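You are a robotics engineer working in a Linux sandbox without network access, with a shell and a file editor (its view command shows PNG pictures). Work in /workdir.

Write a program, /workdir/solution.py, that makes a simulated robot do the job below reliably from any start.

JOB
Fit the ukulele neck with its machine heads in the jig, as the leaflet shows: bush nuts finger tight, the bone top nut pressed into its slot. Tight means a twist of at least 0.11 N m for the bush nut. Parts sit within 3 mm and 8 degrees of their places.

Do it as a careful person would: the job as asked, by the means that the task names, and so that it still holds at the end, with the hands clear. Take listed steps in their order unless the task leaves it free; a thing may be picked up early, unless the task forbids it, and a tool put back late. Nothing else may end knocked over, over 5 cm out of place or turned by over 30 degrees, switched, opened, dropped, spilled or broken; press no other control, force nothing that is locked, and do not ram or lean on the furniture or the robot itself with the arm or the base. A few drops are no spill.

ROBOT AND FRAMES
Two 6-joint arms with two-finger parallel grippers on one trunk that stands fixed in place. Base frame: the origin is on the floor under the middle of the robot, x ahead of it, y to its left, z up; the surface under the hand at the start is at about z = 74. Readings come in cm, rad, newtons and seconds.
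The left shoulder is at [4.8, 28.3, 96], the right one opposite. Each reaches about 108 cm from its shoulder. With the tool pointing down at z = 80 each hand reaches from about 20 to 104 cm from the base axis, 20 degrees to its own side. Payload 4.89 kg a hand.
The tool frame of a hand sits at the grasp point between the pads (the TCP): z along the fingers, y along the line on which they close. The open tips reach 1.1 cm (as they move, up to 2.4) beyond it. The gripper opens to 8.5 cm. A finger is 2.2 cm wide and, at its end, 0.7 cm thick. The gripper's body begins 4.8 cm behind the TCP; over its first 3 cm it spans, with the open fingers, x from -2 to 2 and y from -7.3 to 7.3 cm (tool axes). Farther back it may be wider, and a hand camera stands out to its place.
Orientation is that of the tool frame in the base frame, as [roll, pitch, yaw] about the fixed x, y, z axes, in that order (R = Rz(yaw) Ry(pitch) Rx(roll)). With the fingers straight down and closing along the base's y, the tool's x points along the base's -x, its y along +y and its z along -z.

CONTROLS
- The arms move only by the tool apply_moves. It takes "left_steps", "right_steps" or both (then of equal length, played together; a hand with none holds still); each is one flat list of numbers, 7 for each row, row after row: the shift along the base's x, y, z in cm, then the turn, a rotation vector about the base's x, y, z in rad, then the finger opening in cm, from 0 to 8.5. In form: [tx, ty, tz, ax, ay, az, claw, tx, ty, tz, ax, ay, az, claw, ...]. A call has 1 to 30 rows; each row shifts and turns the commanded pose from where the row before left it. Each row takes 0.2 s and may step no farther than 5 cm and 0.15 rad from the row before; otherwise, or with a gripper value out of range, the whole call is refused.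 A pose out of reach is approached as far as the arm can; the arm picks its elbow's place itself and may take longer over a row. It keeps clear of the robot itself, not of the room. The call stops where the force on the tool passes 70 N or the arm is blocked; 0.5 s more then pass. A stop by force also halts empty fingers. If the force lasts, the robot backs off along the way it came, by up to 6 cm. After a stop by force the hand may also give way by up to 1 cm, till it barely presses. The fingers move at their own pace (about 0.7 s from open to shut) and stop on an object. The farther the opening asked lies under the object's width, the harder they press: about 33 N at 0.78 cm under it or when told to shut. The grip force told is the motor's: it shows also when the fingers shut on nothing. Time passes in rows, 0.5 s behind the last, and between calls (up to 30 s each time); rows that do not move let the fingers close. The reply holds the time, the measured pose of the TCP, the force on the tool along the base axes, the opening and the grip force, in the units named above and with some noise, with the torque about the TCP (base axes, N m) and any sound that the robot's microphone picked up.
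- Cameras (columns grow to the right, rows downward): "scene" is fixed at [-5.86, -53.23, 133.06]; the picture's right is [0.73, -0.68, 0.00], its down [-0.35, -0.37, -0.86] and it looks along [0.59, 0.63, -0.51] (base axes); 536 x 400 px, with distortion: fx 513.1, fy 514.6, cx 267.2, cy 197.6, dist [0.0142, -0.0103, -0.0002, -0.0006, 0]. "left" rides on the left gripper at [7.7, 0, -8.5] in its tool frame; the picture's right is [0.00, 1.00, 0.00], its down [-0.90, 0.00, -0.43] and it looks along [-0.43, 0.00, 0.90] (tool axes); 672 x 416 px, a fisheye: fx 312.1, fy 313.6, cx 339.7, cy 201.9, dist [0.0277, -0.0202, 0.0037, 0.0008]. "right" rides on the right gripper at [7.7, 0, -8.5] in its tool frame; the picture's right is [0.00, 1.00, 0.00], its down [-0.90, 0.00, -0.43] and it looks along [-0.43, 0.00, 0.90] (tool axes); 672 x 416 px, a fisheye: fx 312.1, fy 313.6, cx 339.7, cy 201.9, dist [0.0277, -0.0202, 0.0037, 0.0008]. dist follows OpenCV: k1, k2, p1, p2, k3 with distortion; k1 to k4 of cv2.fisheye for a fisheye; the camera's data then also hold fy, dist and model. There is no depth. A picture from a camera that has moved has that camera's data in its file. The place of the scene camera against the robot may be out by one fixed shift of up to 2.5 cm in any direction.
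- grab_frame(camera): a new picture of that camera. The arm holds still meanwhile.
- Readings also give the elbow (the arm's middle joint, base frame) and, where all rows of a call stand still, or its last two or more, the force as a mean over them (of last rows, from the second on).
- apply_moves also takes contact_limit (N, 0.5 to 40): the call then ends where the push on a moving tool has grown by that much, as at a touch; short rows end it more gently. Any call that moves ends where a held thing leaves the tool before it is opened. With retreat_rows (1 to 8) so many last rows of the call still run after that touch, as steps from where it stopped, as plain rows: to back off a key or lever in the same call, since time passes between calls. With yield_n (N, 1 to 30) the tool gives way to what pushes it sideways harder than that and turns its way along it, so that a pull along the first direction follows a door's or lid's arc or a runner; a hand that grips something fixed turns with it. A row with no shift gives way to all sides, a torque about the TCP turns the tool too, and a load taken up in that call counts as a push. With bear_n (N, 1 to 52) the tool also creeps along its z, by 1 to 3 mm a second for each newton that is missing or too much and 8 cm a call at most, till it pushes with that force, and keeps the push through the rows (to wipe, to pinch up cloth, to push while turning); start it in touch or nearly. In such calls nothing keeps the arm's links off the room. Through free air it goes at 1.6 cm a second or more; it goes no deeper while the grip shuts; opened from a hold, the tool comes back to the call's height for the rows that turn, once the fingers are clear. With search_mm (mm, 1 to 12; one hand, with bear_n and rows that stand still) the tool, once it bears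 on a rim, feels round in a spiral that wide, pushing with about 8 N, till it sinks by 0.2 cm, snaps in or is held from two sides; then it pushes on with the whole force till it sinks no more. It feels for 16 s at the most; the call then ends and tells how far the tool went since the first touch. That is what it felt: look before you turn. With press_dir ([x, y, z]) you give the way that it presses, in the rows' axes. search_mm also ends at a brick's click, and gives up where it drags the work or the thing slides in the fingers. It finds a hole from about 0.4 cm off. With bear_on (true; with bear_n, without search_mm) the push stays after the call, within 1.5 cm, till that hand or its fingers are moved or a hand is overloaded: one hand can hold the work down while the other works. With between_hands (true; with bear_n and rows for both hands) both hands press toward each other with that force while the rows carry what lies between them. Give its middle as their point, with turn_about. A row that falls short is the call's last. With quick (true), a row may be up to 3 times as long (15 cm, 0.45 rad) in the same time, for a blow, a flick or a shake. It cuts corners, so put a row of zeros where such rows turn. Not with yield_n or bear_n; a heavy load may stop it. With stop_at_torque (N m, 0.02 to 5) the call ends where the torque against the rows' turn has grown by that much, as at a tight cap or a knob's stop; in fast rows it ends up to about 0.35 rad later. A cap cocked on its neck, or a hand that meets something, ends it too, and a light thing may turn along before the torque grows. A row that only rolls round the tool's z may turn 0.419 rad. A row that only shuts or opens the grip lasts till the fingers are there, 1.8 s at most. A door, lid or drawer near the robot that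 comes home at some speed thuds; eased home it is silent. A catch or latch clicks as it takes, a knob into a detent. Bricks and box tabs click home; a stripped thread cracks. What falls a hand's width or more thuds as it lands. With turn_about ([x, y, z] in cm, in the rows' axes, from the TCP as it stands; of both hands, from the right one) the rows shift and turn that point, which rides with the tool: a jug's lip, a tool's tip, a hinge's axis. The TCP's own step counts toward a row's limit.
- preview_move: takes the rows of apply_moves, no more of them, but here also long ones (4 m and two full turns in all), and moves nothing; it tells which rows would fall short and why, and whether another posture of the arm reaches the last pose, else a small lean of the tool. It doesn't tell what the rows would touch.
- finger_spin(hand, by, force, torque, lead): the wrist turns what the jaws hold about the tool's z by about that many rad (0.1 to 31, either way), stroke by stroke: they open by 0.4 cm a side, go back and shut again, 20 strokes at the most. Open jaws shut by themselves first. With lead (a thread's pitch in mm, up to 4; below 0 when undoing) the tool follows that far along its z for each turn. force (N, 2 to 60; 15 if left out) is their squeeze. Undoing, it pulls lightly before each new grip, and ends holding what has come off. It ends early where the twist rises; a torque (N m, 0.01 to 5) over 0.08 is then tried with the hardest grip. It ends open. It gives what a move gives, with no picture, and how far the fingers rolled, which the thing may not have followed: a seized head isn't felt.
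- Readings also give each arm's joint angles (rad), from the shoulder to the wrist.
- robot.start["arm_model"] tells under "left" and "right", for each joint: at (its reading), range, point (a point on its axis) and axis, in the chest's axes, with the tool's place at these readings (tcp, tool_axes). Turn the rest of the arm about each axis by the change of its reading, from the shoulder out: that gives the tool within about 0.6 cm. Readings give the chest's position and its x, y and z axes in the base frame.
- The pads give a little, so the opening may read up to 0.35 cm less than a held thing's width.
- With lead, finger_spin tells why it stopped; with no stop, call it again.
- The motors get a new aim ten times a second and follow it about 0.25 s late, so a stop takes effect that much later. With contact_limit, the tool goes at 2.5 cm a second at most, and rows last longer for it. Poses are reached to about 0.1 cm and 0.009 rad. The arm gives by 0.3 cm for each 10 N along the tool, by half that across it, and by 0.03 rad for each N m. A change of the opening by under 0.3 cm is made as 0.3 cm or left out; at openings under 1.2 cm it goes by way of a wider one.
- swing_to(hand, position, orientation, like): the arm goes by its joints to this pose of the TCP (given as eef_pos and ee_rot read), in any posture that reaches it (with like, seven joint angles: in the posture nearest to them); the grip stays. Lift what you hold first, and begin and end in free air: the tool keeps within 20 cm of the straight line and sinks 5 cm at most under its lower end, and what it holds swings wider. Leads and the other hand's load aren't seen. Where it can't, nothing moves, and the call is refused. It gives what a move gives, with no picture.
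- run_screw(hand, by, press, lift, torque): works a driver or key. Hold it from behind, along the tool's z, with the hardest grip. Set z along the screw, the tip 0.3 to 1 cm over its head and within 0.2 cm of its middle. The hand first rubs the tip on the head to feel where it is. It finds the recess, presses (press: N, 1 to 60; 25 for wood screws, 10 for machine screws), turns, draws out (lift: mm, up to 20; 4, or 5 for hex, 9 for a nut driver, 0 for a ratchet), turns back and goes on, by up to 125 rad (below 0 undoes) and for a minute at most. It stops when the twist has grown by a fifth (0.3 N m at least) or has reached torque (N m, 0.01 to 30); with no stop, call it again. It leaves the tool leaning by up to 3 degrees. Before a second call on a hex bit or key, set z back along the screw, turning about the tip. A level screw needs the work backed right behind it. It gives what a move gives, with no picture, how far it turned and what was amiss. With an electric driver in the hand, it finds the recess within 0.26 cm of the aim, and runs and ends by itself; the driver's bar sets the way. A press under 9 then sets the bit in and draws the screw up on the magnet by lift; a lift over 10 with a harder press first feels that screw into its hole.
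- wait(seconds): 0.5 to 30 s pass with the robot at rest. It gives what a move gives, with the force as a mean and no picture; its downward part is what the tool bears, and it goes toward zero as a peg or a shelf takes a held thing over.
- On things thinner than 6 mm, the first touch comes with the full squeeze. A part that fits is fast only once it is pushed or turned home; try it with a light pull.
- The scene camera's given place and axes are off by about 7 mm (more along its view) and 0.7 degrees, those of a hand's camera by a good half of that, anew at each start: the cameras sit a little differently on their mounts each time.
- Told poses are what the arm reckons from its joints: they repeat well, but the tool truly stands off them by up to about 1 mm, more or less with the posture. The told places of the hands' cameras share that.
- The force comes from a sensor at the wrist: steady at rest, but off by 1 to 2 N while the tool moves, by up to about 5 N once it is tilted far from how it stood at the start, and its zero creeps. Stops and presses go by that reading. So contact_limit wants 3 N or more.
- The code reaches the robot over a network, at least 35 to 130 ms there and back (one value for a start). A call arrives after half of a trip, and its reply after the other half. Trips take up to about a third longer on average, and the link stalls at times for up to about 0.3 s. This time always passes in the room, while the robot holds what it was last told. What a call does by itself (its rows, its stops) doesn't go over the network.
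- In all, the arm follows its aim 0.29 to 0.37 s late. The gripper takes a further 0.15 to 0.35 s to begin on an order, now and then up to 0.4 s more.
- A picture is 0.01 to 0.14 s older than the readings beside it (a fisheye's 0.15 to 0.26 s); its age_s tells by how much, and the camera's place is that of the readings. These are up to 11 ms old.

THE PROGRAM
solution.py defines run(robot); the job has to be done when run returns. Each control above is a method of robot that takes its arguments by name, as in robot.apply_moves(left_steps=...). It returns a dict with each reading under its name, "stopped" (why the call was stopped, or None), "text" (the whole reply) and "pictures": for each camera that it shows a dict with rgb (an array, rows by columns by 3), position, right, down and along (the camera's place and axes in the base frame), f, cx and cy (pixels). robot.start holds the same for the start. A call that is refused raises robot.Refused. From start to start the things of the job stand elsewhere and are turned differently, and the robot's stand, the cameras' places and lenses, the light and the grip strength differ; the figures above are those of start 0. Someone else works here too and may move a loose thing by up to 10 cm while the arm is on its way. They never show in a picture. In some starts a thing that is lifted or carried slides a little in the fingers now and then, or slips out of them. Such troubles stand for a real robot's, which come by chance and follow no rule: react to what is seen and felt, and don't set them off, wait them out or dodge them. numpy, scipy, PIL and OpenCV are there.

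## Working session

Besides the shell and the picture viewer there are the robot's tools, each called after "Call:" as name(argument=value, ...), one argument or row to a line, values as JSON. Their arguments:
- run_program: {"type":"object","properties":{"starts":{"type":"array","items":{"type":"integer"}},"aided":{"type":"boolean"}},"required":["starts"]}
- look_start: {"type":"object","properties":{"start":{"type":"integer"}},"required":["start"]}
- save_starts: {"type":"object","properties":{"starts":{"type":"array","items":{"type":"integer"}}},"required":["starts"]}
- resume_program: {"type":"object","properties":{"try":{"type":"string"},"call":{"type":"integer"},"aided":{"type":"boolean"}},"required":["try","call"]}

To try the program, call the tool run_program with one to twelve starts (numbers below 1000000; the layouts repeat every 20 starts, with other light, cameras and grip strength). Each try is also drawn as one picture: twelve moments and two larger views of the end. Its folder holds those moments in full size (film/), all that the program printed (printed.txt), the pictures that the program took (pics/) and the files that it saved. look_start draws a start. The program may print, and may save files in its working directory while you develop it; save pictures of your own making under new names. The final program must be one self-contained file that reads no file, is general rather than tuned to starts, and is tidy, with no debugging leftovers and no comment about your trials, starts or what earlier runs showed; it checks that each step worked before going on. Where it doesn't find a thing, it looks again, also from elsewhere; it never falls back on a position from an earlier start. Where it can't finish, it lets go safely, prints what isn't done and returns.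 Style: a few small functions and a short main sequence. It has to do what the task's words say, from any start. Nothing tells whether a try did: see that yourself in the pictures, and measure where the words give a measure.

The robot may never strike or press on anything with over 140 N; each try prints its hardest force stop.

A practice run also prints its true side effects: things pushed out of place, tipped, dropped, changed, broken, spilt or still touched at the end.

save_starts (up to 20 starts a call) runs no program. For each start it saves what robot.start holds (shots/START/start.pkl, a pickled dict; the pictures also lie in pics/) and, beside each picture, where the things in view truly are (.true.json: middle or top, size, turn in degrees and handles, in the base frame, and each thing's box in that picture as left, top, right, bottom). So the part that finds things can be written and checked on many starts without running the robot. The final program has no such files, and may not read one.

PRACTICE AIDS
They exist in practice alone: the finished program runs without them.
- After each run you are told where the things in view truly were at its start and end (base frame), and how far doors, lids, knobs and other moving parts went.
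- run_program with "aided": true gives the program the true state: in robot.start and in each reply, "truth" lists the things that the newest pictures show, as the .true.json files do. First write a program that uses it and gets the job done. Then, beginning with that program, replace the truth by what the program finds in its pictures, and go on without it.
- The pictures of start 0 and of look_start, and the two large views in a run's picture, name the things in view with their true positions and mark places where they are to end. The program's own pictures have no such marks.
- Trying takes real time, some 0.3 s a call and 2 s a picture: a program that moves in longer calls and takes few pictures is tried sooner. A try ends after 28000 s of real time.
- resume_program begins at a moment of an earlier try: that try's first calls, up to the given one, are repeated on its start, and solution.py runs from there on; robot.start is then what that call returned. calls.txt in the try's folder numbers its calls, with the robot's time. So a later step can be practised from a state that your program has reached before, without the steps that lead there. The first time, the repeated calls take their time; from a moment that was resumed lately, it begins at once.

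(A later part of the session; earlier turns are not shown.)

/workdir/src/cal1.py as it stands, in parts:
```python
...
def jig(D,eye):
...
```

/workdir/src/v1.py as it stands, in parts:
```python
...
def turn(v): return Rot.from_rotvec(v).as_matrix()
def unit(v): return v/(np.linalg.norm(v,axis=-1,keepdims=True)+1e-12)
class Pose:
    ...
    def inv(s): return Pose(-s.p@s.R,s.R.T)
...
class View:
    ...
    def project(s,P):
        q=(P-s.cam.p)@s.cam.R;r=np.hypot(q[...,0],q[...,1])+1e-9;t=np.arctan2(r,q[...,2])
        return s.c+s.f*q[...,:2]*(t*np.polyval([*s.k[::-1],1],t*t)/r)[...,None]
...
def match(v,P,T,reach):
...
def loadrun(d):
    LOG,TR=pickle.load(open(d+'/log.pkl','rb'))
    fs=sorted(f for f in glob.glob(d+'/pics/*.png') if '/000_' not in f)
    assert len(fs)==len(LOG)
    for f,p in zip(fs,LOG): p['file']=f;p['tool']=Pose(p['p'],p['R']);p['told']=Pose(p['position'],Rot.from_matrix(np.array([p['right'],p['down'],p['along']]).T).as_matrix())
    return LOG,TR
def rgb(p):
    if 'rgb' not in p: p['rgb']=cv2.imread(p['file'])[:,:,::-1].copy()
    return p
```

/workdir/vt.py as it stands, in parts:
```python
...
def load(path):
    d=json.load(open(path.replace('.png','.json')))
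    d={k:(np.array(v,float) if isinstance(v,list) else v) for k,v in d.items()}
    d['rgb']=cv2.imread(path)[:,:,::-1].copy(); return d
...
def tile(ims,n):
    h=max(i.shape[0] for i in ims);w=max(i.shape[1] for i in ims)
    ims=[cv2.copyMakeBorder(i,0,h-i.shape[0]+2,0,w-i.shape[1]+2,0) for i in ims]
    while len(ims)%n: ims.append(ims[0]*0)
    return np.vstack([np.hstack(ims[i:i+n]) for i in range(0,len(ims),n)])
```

```bash
cd /workdir; cat > src/cal2.py <<'E'
import sys;sys.path.insert(0,'src')
from v1 import *
LOG,TR=loadrun('runs/006_start0')
for side in('left','right'):
  for p in [p for p in LOG if p['side']==side][:19]:
    m=p['tool'].inv()*p['told']
    print(side,p['tag'][:6],p['p'],np.round(np.degrees(np.arctan2(-p['R'][0,1],p['R'][1,1]))),m, (m.p-[7.7,0,-8.5 if side=='left' else -8.35])@p['R'].T)
E
python3 src/cal2.py
```

```text
left survey [48.01 36.01 94.99] -0.0 <[ 7.716 -0.026 -8.514] [-25.4    0.03  89.95]> [-0.013 -0.025  0.017]
left survey [68.95 36.09 95.11] -0.0 <[ 7.729 -0.03  -8.485] [-25.47  -0.05  89.95]> [-0.032 -0.03  -0.009]
left survey [69.06 14.02 94.86] -0.0 <[ 7.743 -0.01  -8.497] [-25.46   0.    89.91]> [-0.042 -0.01   0.006]
left survey [48.03 13.92 95.03] -0.0 <[ 7.725 -0.023 -8.511] [-25.46  -0.09  89.91]> [-0.022 -0.023  0.016]
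left jig [63.27  8.94 82.99] -144.0 <[ 7.668 -0.016 -8.51 ] [-25.55  -0.03  89.98]> [-0.036 -0.006  0.01 ]
left jig [64.9   9.28 82.98] -29.0 <[ 7.677 -0.031 -8.55 ] [-25.4   -0.06  89.96]> [ 0.005 -0.038  0.05 ]
left jig [64.11 10.62 83.02] 86.0 <[ 7.704  0.018 -8.49 ] [-25.46   0.14  90.01]> [-0.018 -0.003 -0.01 ]
left jig [63.96  9.58 88.  ] 28.0 <[ 7.708  0.015 -8.484] [-25.33  -0.03  89.91]> [-0.019  0.007 -0.011]
left jig [64.14  9.62 81.  ] -29.0 <[ 7.661 -0.019 -8.518] [-25.39  -0.04  89.96]> [ 0.013 -0.029  0.035]
left jig [64.05  9.66 92.01] -86.0 <[ 7.684 -0.054 -8.548] [-25.49  -0.09  89.98]> [-0.052 -0.029  0.044]
left bush n [35.36  2.78 84.  ] -145.0 <[ 7.643  0.002 -8.492] [-25.62  -0.05  89.99]> [-0.046 -0.034 -0.008]
left bush n [35.4   2.81 84.03] -53.0 <[ 7.688 -0.026 -8.48 ] [-25.51  -0.08  89.99]> [-0.014 -0.025 -0.02 ]
left bush n [35.39  2.81 84.04] 38.0 <[ 7.69   0.011 -8.475] [-25.47  -0.01  90.02]> [ 0.001  0.015 -0.025]
left bush n [48.69 11.05 83.99] 56.0 <[ 7.696 -0.015 -8.5  ] [-25.48   0.05  89.93]> [ 0.015 -0.006  0.   ]
left bush n [48.73 11.   84.  ] -36.0 <[ 7.672 -0.058 -8.531] [-25.46  -0.07  90.03]> [-0.011 -0.064  0.031]
left bush n [48.69 11.01 83.98] -128.0 <[ 7.637  0.005 -8.516] [-25.51  -0.08  89.95]> [-0.034 -0.053  0.016]
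left machin [50.93 15.75 83.99] -122.0 <[ 7.659 -0.004 -8.507] [-25.53  -0.1   89.95]> [-0.025 -0.033  0.007]
left machin [50.94 15.76 83.99] -31.0 <[ 7.715 -0.032 -8.505] [-25.46  -0.06  89.97]> [-0.029 -0.02   0.005]
left machin [50.95 15.77 83.99] 61.0 <[ 7.718  0.038 -8.531] [-25.36  -0.01  90.02]> [-0.042  0.003  0.031]
right survey [ 47.97 -29.96  94.94] 0.0 <[ 7.665 -0.034 -8.321] [-25.44   0.09  89.95]> [ 0.028 -0.034 -0.035]
right survey [ 69.14 -30.04  94.97] 0.0 <[ 7.749 -0.041 -8.333] [-25.43  -0.05  89.97]> [-0.051 -0.041 -0.007]
right survey [68.96 -8.15 95.13] 0.0 <[ 7.733 -0.051 -8.34 ] [-25.41   0.    89.97]> [-0.034 -0.051 -0.004]
right survey [47.99 -7.96 94.92] 0.0 <[ 7.702 -0.021 -8.344] [-25.33  -0.03  89.97]> [-0.003 -0.021 -0.006]
right jig [64.44  8.81 83.01] -73.0 <[ 7.668 -0.071 -8.329] [-25.44  -0.1   89.93]> [-0.058 -0.052 -0.02 ]
right jig [64.83 10.32 83.04] 42.0 <[ 7.718  0.051 -8.357] [-25.37   0.06  89.96]> [-0.048  0.026  0.007]
right jig [63.12 10.1  82.98] 156.0 <[ 7.599  0.035 -8.345] [-25.51   0.09  89.94]> [-0.106  0.009 -0.005]
right jig [64.01  9.54 88.06] 99.0 <[ 7.627  0.045 -8.328] [-25.48   0.09  89.84]> [-0.054  0.051 -0.049]
right jig [64.04  9.7  81.03] 42.0 <[ 7.799  0.038 -8.407] [-25.42   0.05  89.94]> [-0.11  -0.048  0.003]
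right jig [64.04  9.74 91.98] -15.0 <[ 7.7   -0.041 -8.342] [-25.39  -0.07  89.94]> [-0.012 -0.039 -0.007]
right bone t [ 56.96 -30.07  83.89] -78.0 <[ 7.663 -0.05  -8.382] [-25.53  -0.07  89.99]> [-0.042 -0.046  0.032]
right bone t [ 57.04 -29.9   84.04] 13.0 <[ 7.74   0.002 -8.341] [-25.36   0.04  89.99]> [-0.04  -0.007 -0.009]
right bone t [ 57.02 -29.94  84.06] 105.0 <[ 7.713  0.098 -8.331] [-25.47   0.03  90.  ]> [-0.091 -0.037 -0.019]
right bush w [53.3  -7.45 83.94] 128.0 <[ 7.647  0.112 -8.379] [-25.55  -0.04  89.98]> [-0.121 -0.026  0.029]
right bush w [53.33 -7.53 84.09] 36.0 <[ 7.756  0.02  -8.325] [-25.45  -0.05  89.95]> [-0.057 -0.017 -0.025]
right bush w [53.34 -7.52 84.  ] -56.0 <[ 7.698 -0.098 -8.333] [-25.55  -0.03  89.88]> [-0.08  -0.057 -0.017]
right bush n [51.98 -4.21 84.01] -52.0 <[ 7.678 -0.072 -8.391] [-25.41  -0.11  89.87]> [-0.044 -0.061  0.041]
right bush n [51.93 -4.24 83.97] 40.0 <[ 7.725  0.01  -8.371] [-25.45  -0.05  89.91]> [-0.026 -0.009  0.022]
right bush n [52.12 -4.23 84.04] 131.0 <[ 7.646  0.062 -8.305] [-25.51   0.12  89.99]> [-0.083 -0.    -0.045]
```

```bash
cd /workdir; cat > src/cal3.py <<'E'
import sys;sys.path.insert(0,'src')
from v1 import *
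from cal1 import jig
from scipy.optimize import least_squares
D=np.array([2.6,2.1,1.11,1.13,.33,.69,5.0,4.0,.07])
cal=pickle.load(open('v/cal.pkl','rb'));out={}
for (d,side),c in cal.items():
    if c is None: continue
    M0,J0,_=c
    LOG,TR=loadrun(d);pics=[rgb(p) for p in LOG if p['tag']=='jig' and p['side']==side]
    V=[View(p,p['tool']*M0) for p in pics];ms=[]
    for v in V:
        P,T=jig(D,J0.inv()(v.cam.p));uv,n,off,g=match(v,J0(P),T@J0.R.T,2.5);ok=g>12;ms.append((P[ok],(uv+off[:,None]*n)[ok],n[ok]))
    for mode in('tool','told','free'):
        base=[p['tool']*M0 if mode!='told' else p['told']*(pics[0]['told'].inv()*pics[0]['tool']*M0) for p in pics]
        def res(x):
            J=Pose(J0.p+x[:3],turn(x[3:6])@J0.R)
            r=[]
            for i,(v,b,(P,q,n)) in enumerate(zip(V,base,ms)):
                y=x[6:12] if mode!='free' else x[6+6*i:12+6*i]
                v.cam=b*Pose(y[:3],turn(y[3:]));r.append(((v.project(J(P))-q)*n).sum(1))
            return np.concatenate(r+[x*.1])
        s=least_squares(res,np.zeros(12 if mode!='free' else 42),loss='soft_l1',f_scale=.3,max_nfev=30);x=s.x
        print(d,side,mode,'mad %.3f'%np.median(abs(s.fun)),Pose(J0.p+x[:3],turn(x[3:6])@J0.R) if mode!='free' else '',M0*Pose(x[6:9],turn(x[9:12])) if mode=='tool' else '')
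        if mode=='tool': out[d,side]=M0*Pose(x[6:9],turn(x[9:12]))
pickle.dump(out,open('v/mount.pkl','wb'))
E
time python3 src/cal3.py
```

```text
runs/006_start0 left tool mad 0.223 <[63.988  9.603 75.195] [ -0.05   0.03 -90.07]> <[ 7.599 -0.437 -8.23 ] [-26.06   0.29  89.84]>
runs/006_start0 left told mad 0.261 <[63.941  9.572 75.233] [  0.09   0.09 -90.36]> 
runs/006_start0 left free mad 0.142  
runs/006_start0 right tool mad 0.233 <[64.001  9.592 75.093] [ -0.18   0.1  -90.34]> <[ 7.984 -0.155 -8.069] [-25.88   0.72  90.04]>
runs/006_start0 right told mad 0.246 <[63.902  9.569 74.953] [ -0.32   0.15 -90.32]> 
runs/006_start0 right free mad 0.144  
runs/006_start1 left tool mad 0.213 <[63.938  9.605 75.15 ] [  0.24   0.07 -90.29]> <[ 7.628  0.194 -7.798] [-25.49   0.23  89.84]>
runs/006_start1 left told mad 0.180 <[63.952  9.607 75.175] [  0.16   0.01 -90.  ]> 
runs/006_start1 left free mad 0.146  
runs/006_start1 right tool mad 0.211 <[64.041  9.611 75.085] [ -0.28   0.11 -90.34]> <[ 7.486 -0.485 -7.957] [-25.87   0.7   89.34]>
runs/006_start1 right told mad 0.255 <[63.993  9.658 75.1  ] [  0.19  -0.3  -90.02]> 
runs/006_start1 right free mad 0.158  
runs/006_start12 left tool mad 0.181 <[69.033 19.595 75.215] [  0.02   0.15 -90.24]> <[ 7.995  0.146 -8.39 ] [-25.5    0.46  90.64]>
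runs/006_start12 left told mad 0.222 <[69.021 19.527 75.305] [  0.04  -0.   -90.37]> 
runs/006_start12 left free mad 0.155  
runs/006_start2 left tool mad 0.243 <[64.016 14.538 75.238] [  0.16   0.09 -90.33]> <[ 8.037 -0.254 -8.846] [-25.94   0.25  90.08]>
runs/006_start2 left told mad 0.272 <[64.014 14.495 75.271] [  0.09  -0.09 -89.95]> 
runs/006_start2 left free mad 0.127  
runs/006_start2 right tool mad 0.274 <[64.026 14.517 75.069] [ -0.54   0.31 -90.28]> <[ 8.599 -0.233 -8.223] [-26.     0.79  90.22]>
runs/006_start2 right told mad 0.255 <[64.078 14.448 75.053] [ -0.47   0.19 -90.4 ]> 
runs/006_start2 right free mad 0.185  
real	0m2.713s
user	0m5.118s
sys	0m0.104s
```

```bash
cd /workdir; cat > src/cal4.py <<'E'
import sys;sys.path.insert(0,'src')
from v1 import *
from vt import tile
mt=pickle.load(open('v/mount.pkl','rb'));ims=[]
for (d,side),M in list(mt.items())[::2]:
    LOG,TR=loadrun(d);pics=[rgb(p) for p in LOG if p['side']==side]
    med=np.median([p['rgb'] for p in pics],0).astype(np.uint8)
    v=View(dict(pics[0],rgb=med),M);S=4
    im=cv2.resize(((med[:,:,::-1]/255.)**.6*255).astype(np.uint8),None,fx=S,fy=S,interpolation=cv2.INTER_CUBIC)
    for s in(-1,1):
        c=[(x,s*y,z) for x in(-1.1,1.1) for y in(4.255,5.0) for z in(1.11,-2.64)]
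        for a in c:
            for b in c:
                if a<b and sum(np.array(a)!=np.array(b))==1:
                    for q in v.project(np.linspace(a,b,12)): cv2.circle(im,tuple(np.round((q+.5)*S-.5).astype(int)),1,(0,0,255),-1)
    ims.append(np.hstack([im[240*S:390*S,140*S:260*S],im[240*S:390*S,425*S:545*S]]))
cv2.imwrite('v/a.png',tile(ims,2))
E
PYTHONPATH=. python3 src/cal4.py
```

```text
Traceback (most recent call last):
  File "/workdir/src/cal4.py", line 2, in <module>
    from v1 import *
  File "/workdir/src/v1.py", line 1, in <module>
    import numpy as np, cv2, pickle, glob
ModuleNotFoundError: No module named 'cv2'
```

View /workdir/v/a.png

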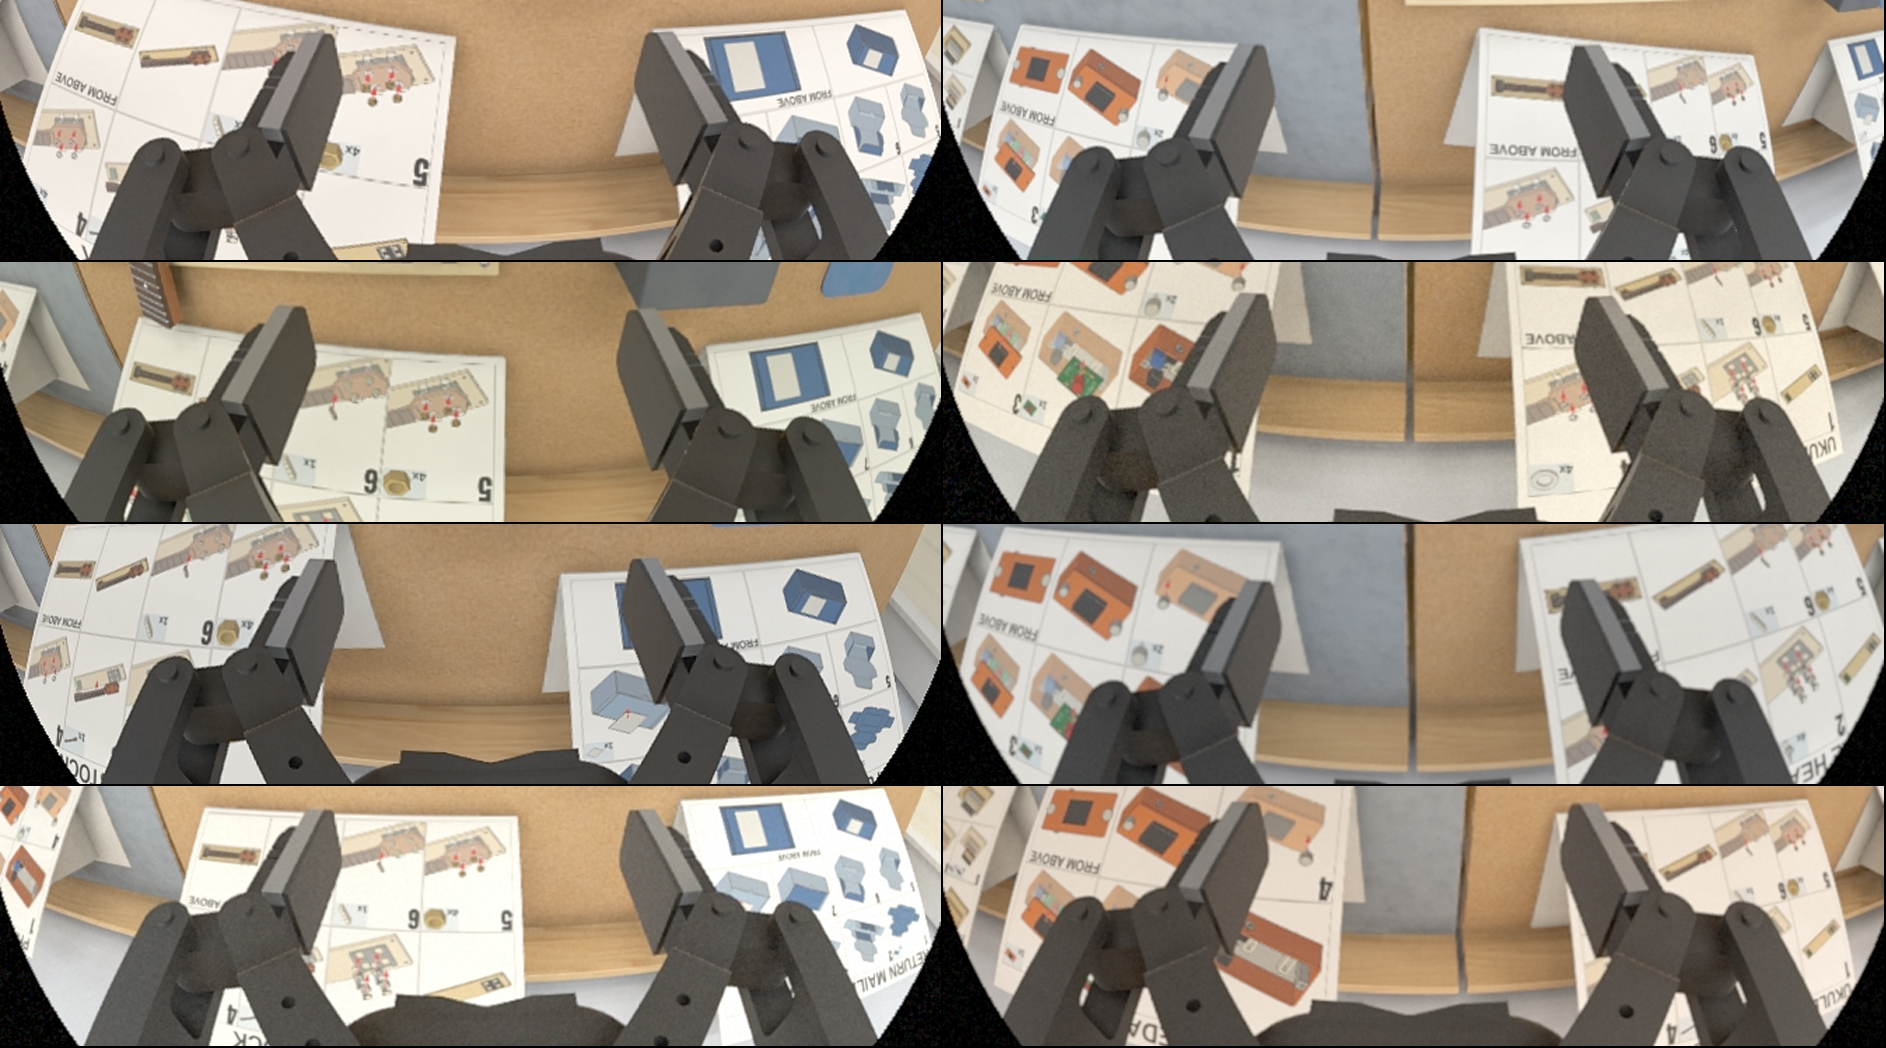

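```bash
cd /workdir; cp vt.py src/; python3 src/cal4.py
```

```text
(no output)
```

View /workdir/v/a.png

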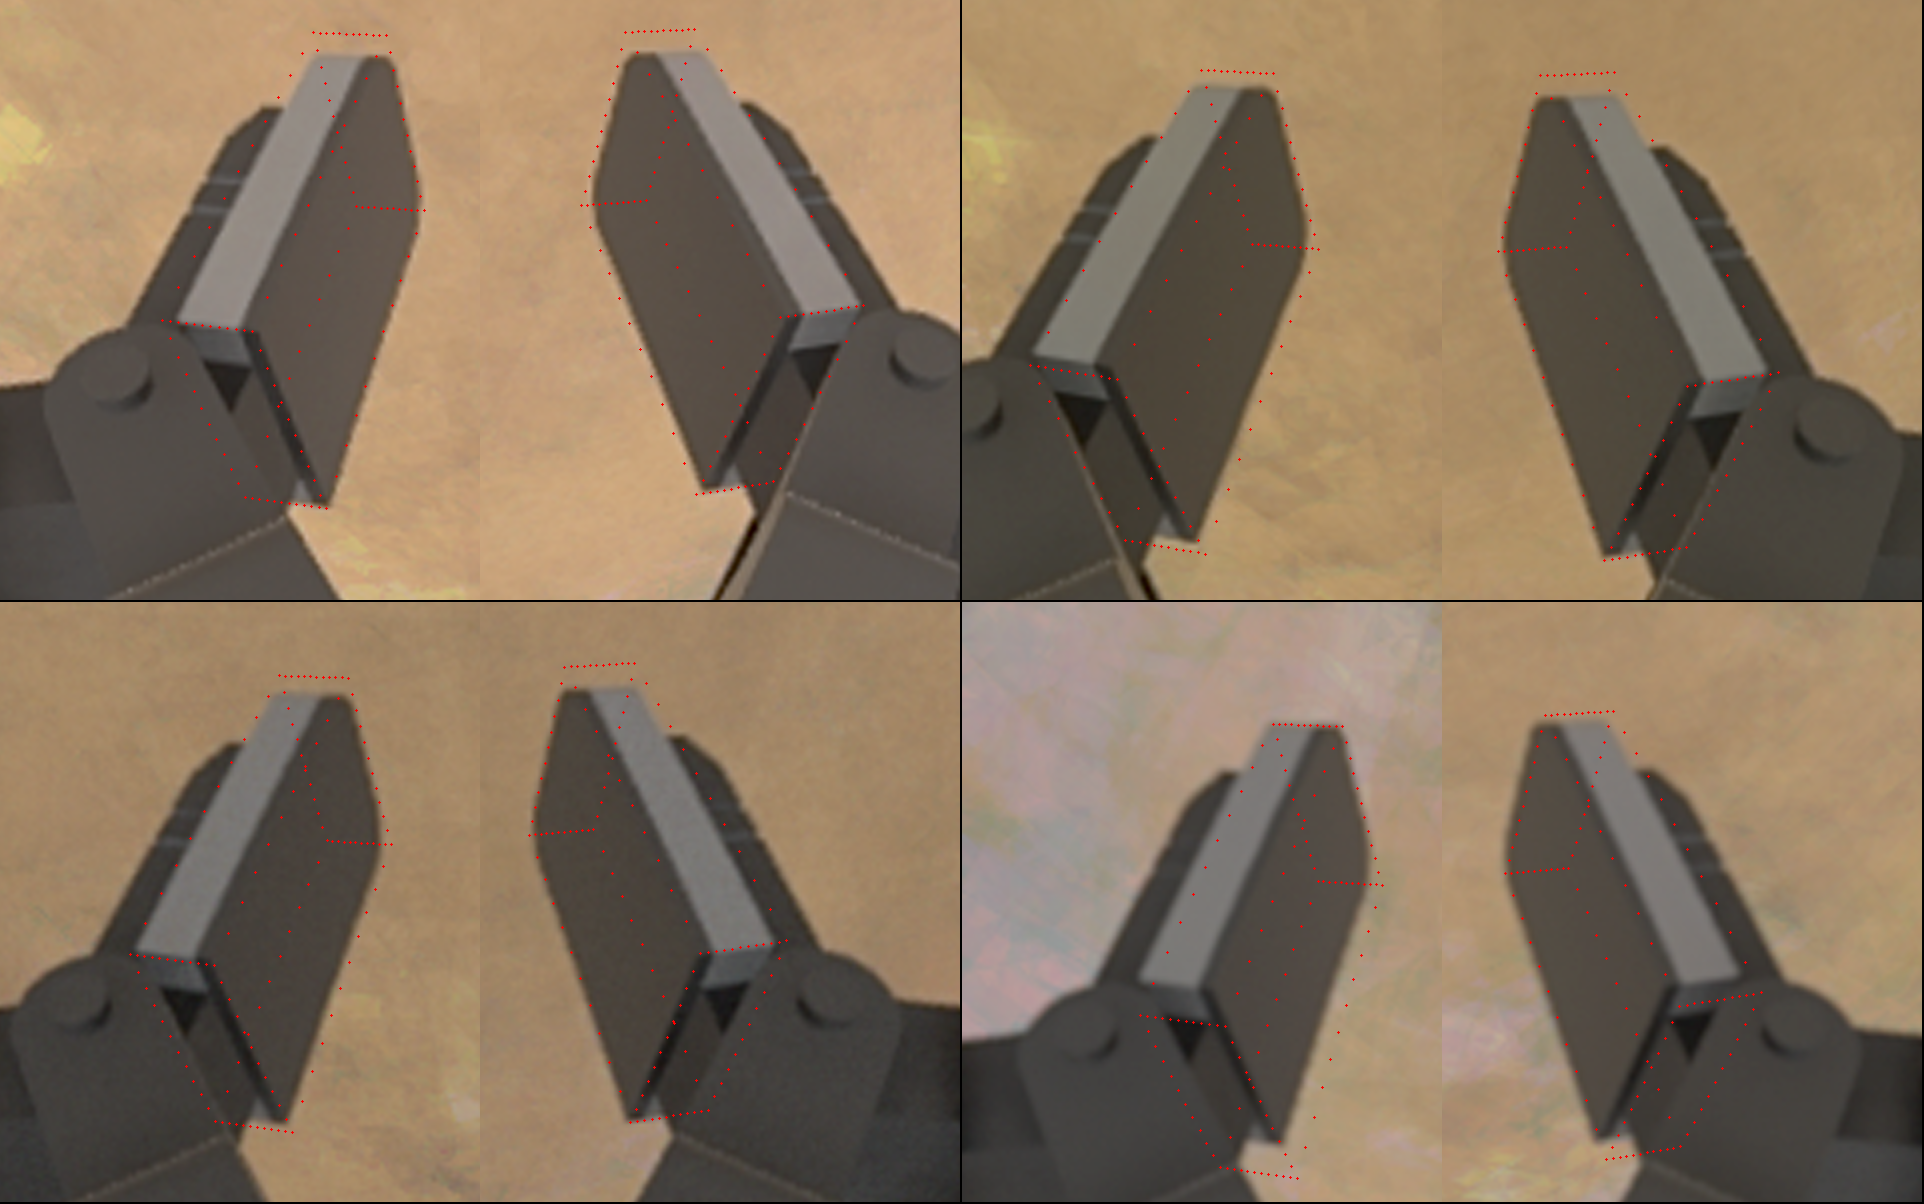

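```bash
cd /workdir; cat > src/cal5.py <<'E'
import sys;sys.path.insert(0,'src')
from v1 import *
from cal1 import jig
from scipy.optimize import least_squares
D=np.array([2.6,2.1,1.11,1.13,.33,.69,5.0,4.0,.07])
F0=np.array([1.1,4.255,.85,1.11,4.42,4.92,-2.64,1.1])
def fing(F):
    xf,yi,ztf,zt,ym,yo,zb,xb=F;P=[];T=[]
    for s in(-1,1):
        for a,b,n in(((xf,yi+.15,ztf),(xf,yo-.1,ztf),4),((.7,yi,zt),(-.7,yi,zt),8),((-xb,yi,.6),(-xb,yi,-2.4),14),((xf,ym,.6),(xf,ym,-2.4),12),((xf,yo,.6),(xf,yo,-2.4),12),((xf,ym+.08,zb),(xf,yo-.1,zb),4)):
            a=np.array(a)*[1,s,1];b=np.array(b)*[1,s,1];P+=list(np.linspace(a,b,n));T+=[unit(b-a)]*n
    return np.array(P),np.array(T)
cal=pickle.load(open('v/cal.pkl','rb'));mt=pickle.load(open('v/mount.pkl','rb'));S=[]
for (d,side),M0 in mt.items():
    J0=cal[d,side][1]
    LOG,TR=loadrun(d);pics=[rgb(p) for p in LOG if p['tag']=='jig' and p['side']==side]
    V=[View(p,p['tool']*M0) for p in pics];ms=[]
    for v in V:
        P,T=jig(D,J0.inv()(v.cam.p));uv,n,off,g=match(v,J0(P),T@J0.R.T,2.5);ok=g>12;ms.append((P[ok],(uv+off[:,None]*n)[ok],n[ok]))
    med=np.median([p['rgb'] for p in pics],0).astype(np.uint8);fv=View(dict(pics[0],rgb=med),M0);P,T=fing(F0);x=np.zeros(6)
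    for reach in(8,6,4,3,2.5,2.5):
        fv.cam=M0*Pose(x[:3],turn(x[3:]));uv,n,off,g=match(fv,P,T,reach);q=uv+off[:,None]*n
        def r(x): fv.cam=M0*Pose(x[:3],turn(x[3:]));return np.r_[((fv.project(P)-q)*n).sum(1),x[3:]*300]
        x=least_squares(r,x,loss='soft_l1',f_scale=.5).x
    S.append(dict(name=(d,side),M0=M0,J0=J0,pics=pics,V=V,ms=ms,fv=fv,q=q,n=n))
def one(s,x,F,wj=1,wf=1,K=(0,0,0)):
    M=s['M0']*Pose(x[:3],turn(x[3:6]));J=Pose(s['J0'].p+x[6:9],turn(x[9:12])@s['J0'].R);r=[]
    for v,p,(P,q,n) in zip(s['V'],s['pics'],s['ms']):
        v.cam=p['tool']*M;r.append(((v.project(J(P))-q)*n).sum(1))
    s['fv'].cam=M;f=((s['fv'].project(fing(F)[0])-s['q'])*s['n']).sum(1)
    return np.concatenate(r)*wj,f*wf,M,J
def res(x): return np.concatenate([np.r_[one(s,x[8+12*i:20+12*i],F0+x[:8],1,2)[:2]] for i,s in enumerate(S)]+[x[:8]*3])
x=least_squares(res,np.zeros(8+12*len(S)),loss='soft_l1',f_scale=.5,max_nfev=12).x
F=F0+x[:8];print('F',F)
for i,s in enumerate(S):
    j,f,M,J=one(s,x[8+12*i:20+12*i],F);print(s['name'],'jig %.2f fing %.2f'%(np.median(abs(j)),np.median(abs(f))),M,J)
    y=least_squares(lambda y:np.r_[one(s,np.r_[y,[0]*6],F)[1],y[3:]*0],np.zeros(6),loss='soft_l1',f_scale=.3).x
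    z=least_squares(lambda z:one(s,np.r_[y,z],F)[0],np.zeros(6),loss='soft_l1',f_scale=.3).x
    j,f,M,J=one(s,np.r_[y,z],F);print('   fingers only             jig %.2f fing %.2f'%(np.median(abs(j)),np.median(abs(f))),M,J)
E
time python3 src/cal5.py
```

```text
F [ 1.12   4.272  0.833  1.137  4.429  4.942 -2.608  1.064]
('runs/006_start0', 'left') jig 0.27 fing 0.28 <[ 7.63  -0.457 -8.22 ] [-26.12   0.41  90.03]> <[63.986  9.597 75.173] [  0.15   0.08 -90.28]>
   fingers only             jig 0.57 fing 0.10 <[ 7.605 -0.518 -8.232] [-25.82   0.4   89.7 ]> <[63.98   9.588 75.082] [  0.05  -0.07 -89.96]>
('runs/006_start0', 'right') jig 0.26 fing 0.19 <[ 7.97  -0.13  -8.071] [-25.82   0.43  89.59]> <[64.     9.59  75.064] [ -0.05   0.11 -89.83]>
   fingers only             jig 0.51 fing 0.08 <[ 7.896 -0.096 -8.262] [-25.26   0.29  89.66]> <[63.99   9.579 75.066] [  0.29   0.11 -89.86]>
('runs/006_start1', 'left') jig 0.24 fing 0.14 <[ 7.612  0.205 -7.798] [-25.45   0.05  89.5 ]> <[63.939  9.606 75.153] [  0.07  -0.04 -89.94]>
   fingers only             jig 0.56 fing 0.10 <[ 7.55   0.203 -7.845] [-24.96   0.03  89.47]> <[63.937  9.601 75.071] [ -0.03  -0.04 -89.93]>
('runs/006_start1', 'right') jig 0.26 fing 0.25 <[ 7.458 -0.455 -7.98 ] [-25.81   0.35  88.74]> <[64.037  9.611 75.108] [ -0.07  -0.11 -89.7 ]>
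   fingers only             jig 0.45 fing 0.09 <[ 7.381 -0.372 -8.113] [-25.21   0.2   89.07]> <[64.032  9.6   75.043] [  0.26   0.02 -89.98]>
('runs/006_start12', 'left') jig 0.21 fing 0.15 <[ 8.026  0.151 -8.375] [-25.55   0.31  90.35]> <[69.03  19.596 75.192] [  0.04   0.02 -89.93]>
   fingers only             jig 0.40 fing 0.08 <[ 8.014  0.164 -8.396] [-25.35   0.27  90.37]> <[69.025 19.596 75.138] [ -0.04  -0.04 -89.96]>
('runs/006_start2', 'left') jig 0.23 fing 0.19 <[ 8.067 -0.257 -8.813] [-25.99   0.2   89.96]> <[64.016 14.541 75.189] [  0.15  -0.06 -90.22]>
   fingers only             jig 0.48 fing 0.09 <[ 8.035 -0.293 -8.809] [-25.67   0.23  89.78]> <[64.023 14.542 75.086] [ -0.03  -0.18 -90.09]>
('runs/006_start2', 'right') jig 0.34 fing 0.95 <[ 8.567 -0.217 -8.25 ] [-25.95   0.42  89.56]> <[64.024 14.519 75.108] [ -0.33  -0.03 -89.58]>
   fingers only             jig 0.41 fing 0.11 <[ 8.405 -0.078 -8.493] [-25.08   0.17  90.01]> <[64.022 14.506 75.094] [ -0.02   0.14 -89.98]>
real	0m6.015s
user	0m7.679s
sys	0m0.232s
```

```bash
cd /workdir; cat >> src/cal5.py <<'E'
print('--- constant correction')
for s in S:
    y=least_squares(lambda y:one(s,np.r_[y,[0]*6],F)[1],np.zeros(6),loss='soft_l1',f_scale=.3).x
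    s['Mf']=s['M0']*Pose(y[:3],turn(y[3:]))
def two(s,c,z):
    M=Pose(c[:3],turn(c[3:6]))*s['Mf'];J=Pose(s['J0'].p+z[:3],turn(z[3:])@s['J0'].R);r=[]
    for v,p,(P,q,n) in zip(s['V'],s['pics'],s['ms']):
        v.cam=p['tool']*M;r.append(((v.project(J(P))-q)*n).sum(1))
    return r,M,J
def res(x):
    c=np.r_[x[0],0,x[1],0,x[2],0];o=[two(s,c,x[3+6*i:9+6*i]) for i,s in enumerate(S)]
    return np.concatenate([np.concatenate(r[0]) for r in o]+[[(np.mean([r[2].p[2] for r in o])-75.2)*60]*40])
x=least_squares(res,np.zeros(3+6*len(S)),loss='soft_l1',f_scale=.5).x;c=np.r_[x[0],0,x[1],0,x[2],0];print('c',c)
for i,s in enumerate(S):
    r,M,J=two(s,c,x[3+6*i:9+6*i]);print(s['name'],np.array([np.median(abs(a)) for a in r]),M,J)
C=Pose(c[:3],turn(c[3:]));P,T=fing(F);P=C(P);k=0
for n in(4,8,14,12,12,4): print(P[54+k],P[54+k+n-1]);k+=n
E
time python3 src/cal5.py | sed -n '/---/,$p'
```

```text
--- constant correction
c [-0.029  0.    -0.021  0.    -0.006  0.   ]
('runs/006_start0', 'left') [0.238 0.285 1.184 0.169 0.288 0.2  ] <[ 7.625 -0.518 -8.208] [-26.16   0.4   89.7 ]> <[63.977  9.586 75.191] [  0.09   0.03 -89.92]>
('runs/006_start0', 'right') [0.271 0.599 0.347 0.179 0.395 0.304] <[ 7.916 -0.096 -8.236] [-25.6    0.29  89.66]> <[63.993  9.581 75.174] [  0.08   0.1  -89.91]>
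('runs/006_start1', 'left') [0.191 0.223 0.339 0.341 0.172 0.322] <[ 7.568  0.203 -7.822] [-25.3    0.02  89.47]> <[63.937  9.606 75.176] [ -0.05  -0.01 -89.9 ]>
('runs/006_start1', 'right') [0.291 0.192 0.23  0.189 0.186 0.632] <[ 7.4   -0.372 -8.09 ] [-25.54   0.19  89.06]> <[64.033  9.609 75.15 ] [  0.05  -0.07 -90.  ]>
('runs/006_start12', 'left') [0.204 0.165 0.332 0.182 0.292 0.29 ] <[ 8.034  0.164 -8.37 ] [-25.69   0.27  90.37]> <[69.032 19.594 75.241] [  0.09   0.06 -89.93]>
('runs/006_start2', 'left') [0.152 0.192 0.341 0.877 0.153 0.208] <[ 8.058 -0.293 -8.782] [-26.01   0.23  89.78]> <[64.015 14.539 75.197] [  0.08  -0.03 -90.04]>
('runs/006_start2', 'right') [0.329 0.285 0.29  0.294 0.545 0.915] <[ 8.426 -0.078 -8.465] [-25.41   0.17  90.01]> <[64.019 14.519 75.211] [ -0.19  -0.11 -90.01]>
[1.087 4.422 0.818] [1.087 4.842 0.818]
[0.665 4.272 1.12 ] [-0.735  4.272  1.112]
[-1.096  4.272  0.573] [-1.078  4.272 -2.427]
[1.088 4.429 0.585] [ 1.106  4.429 -2.414]
[1.088 4.942 0.585] [ 1.106  4.942 -2.414]
[ 1.107  4.509 -2.623] [ 1.107  4.842 -2.623]
real	0m7.111s
user	0m10.178s
sys	0m0.184s
```

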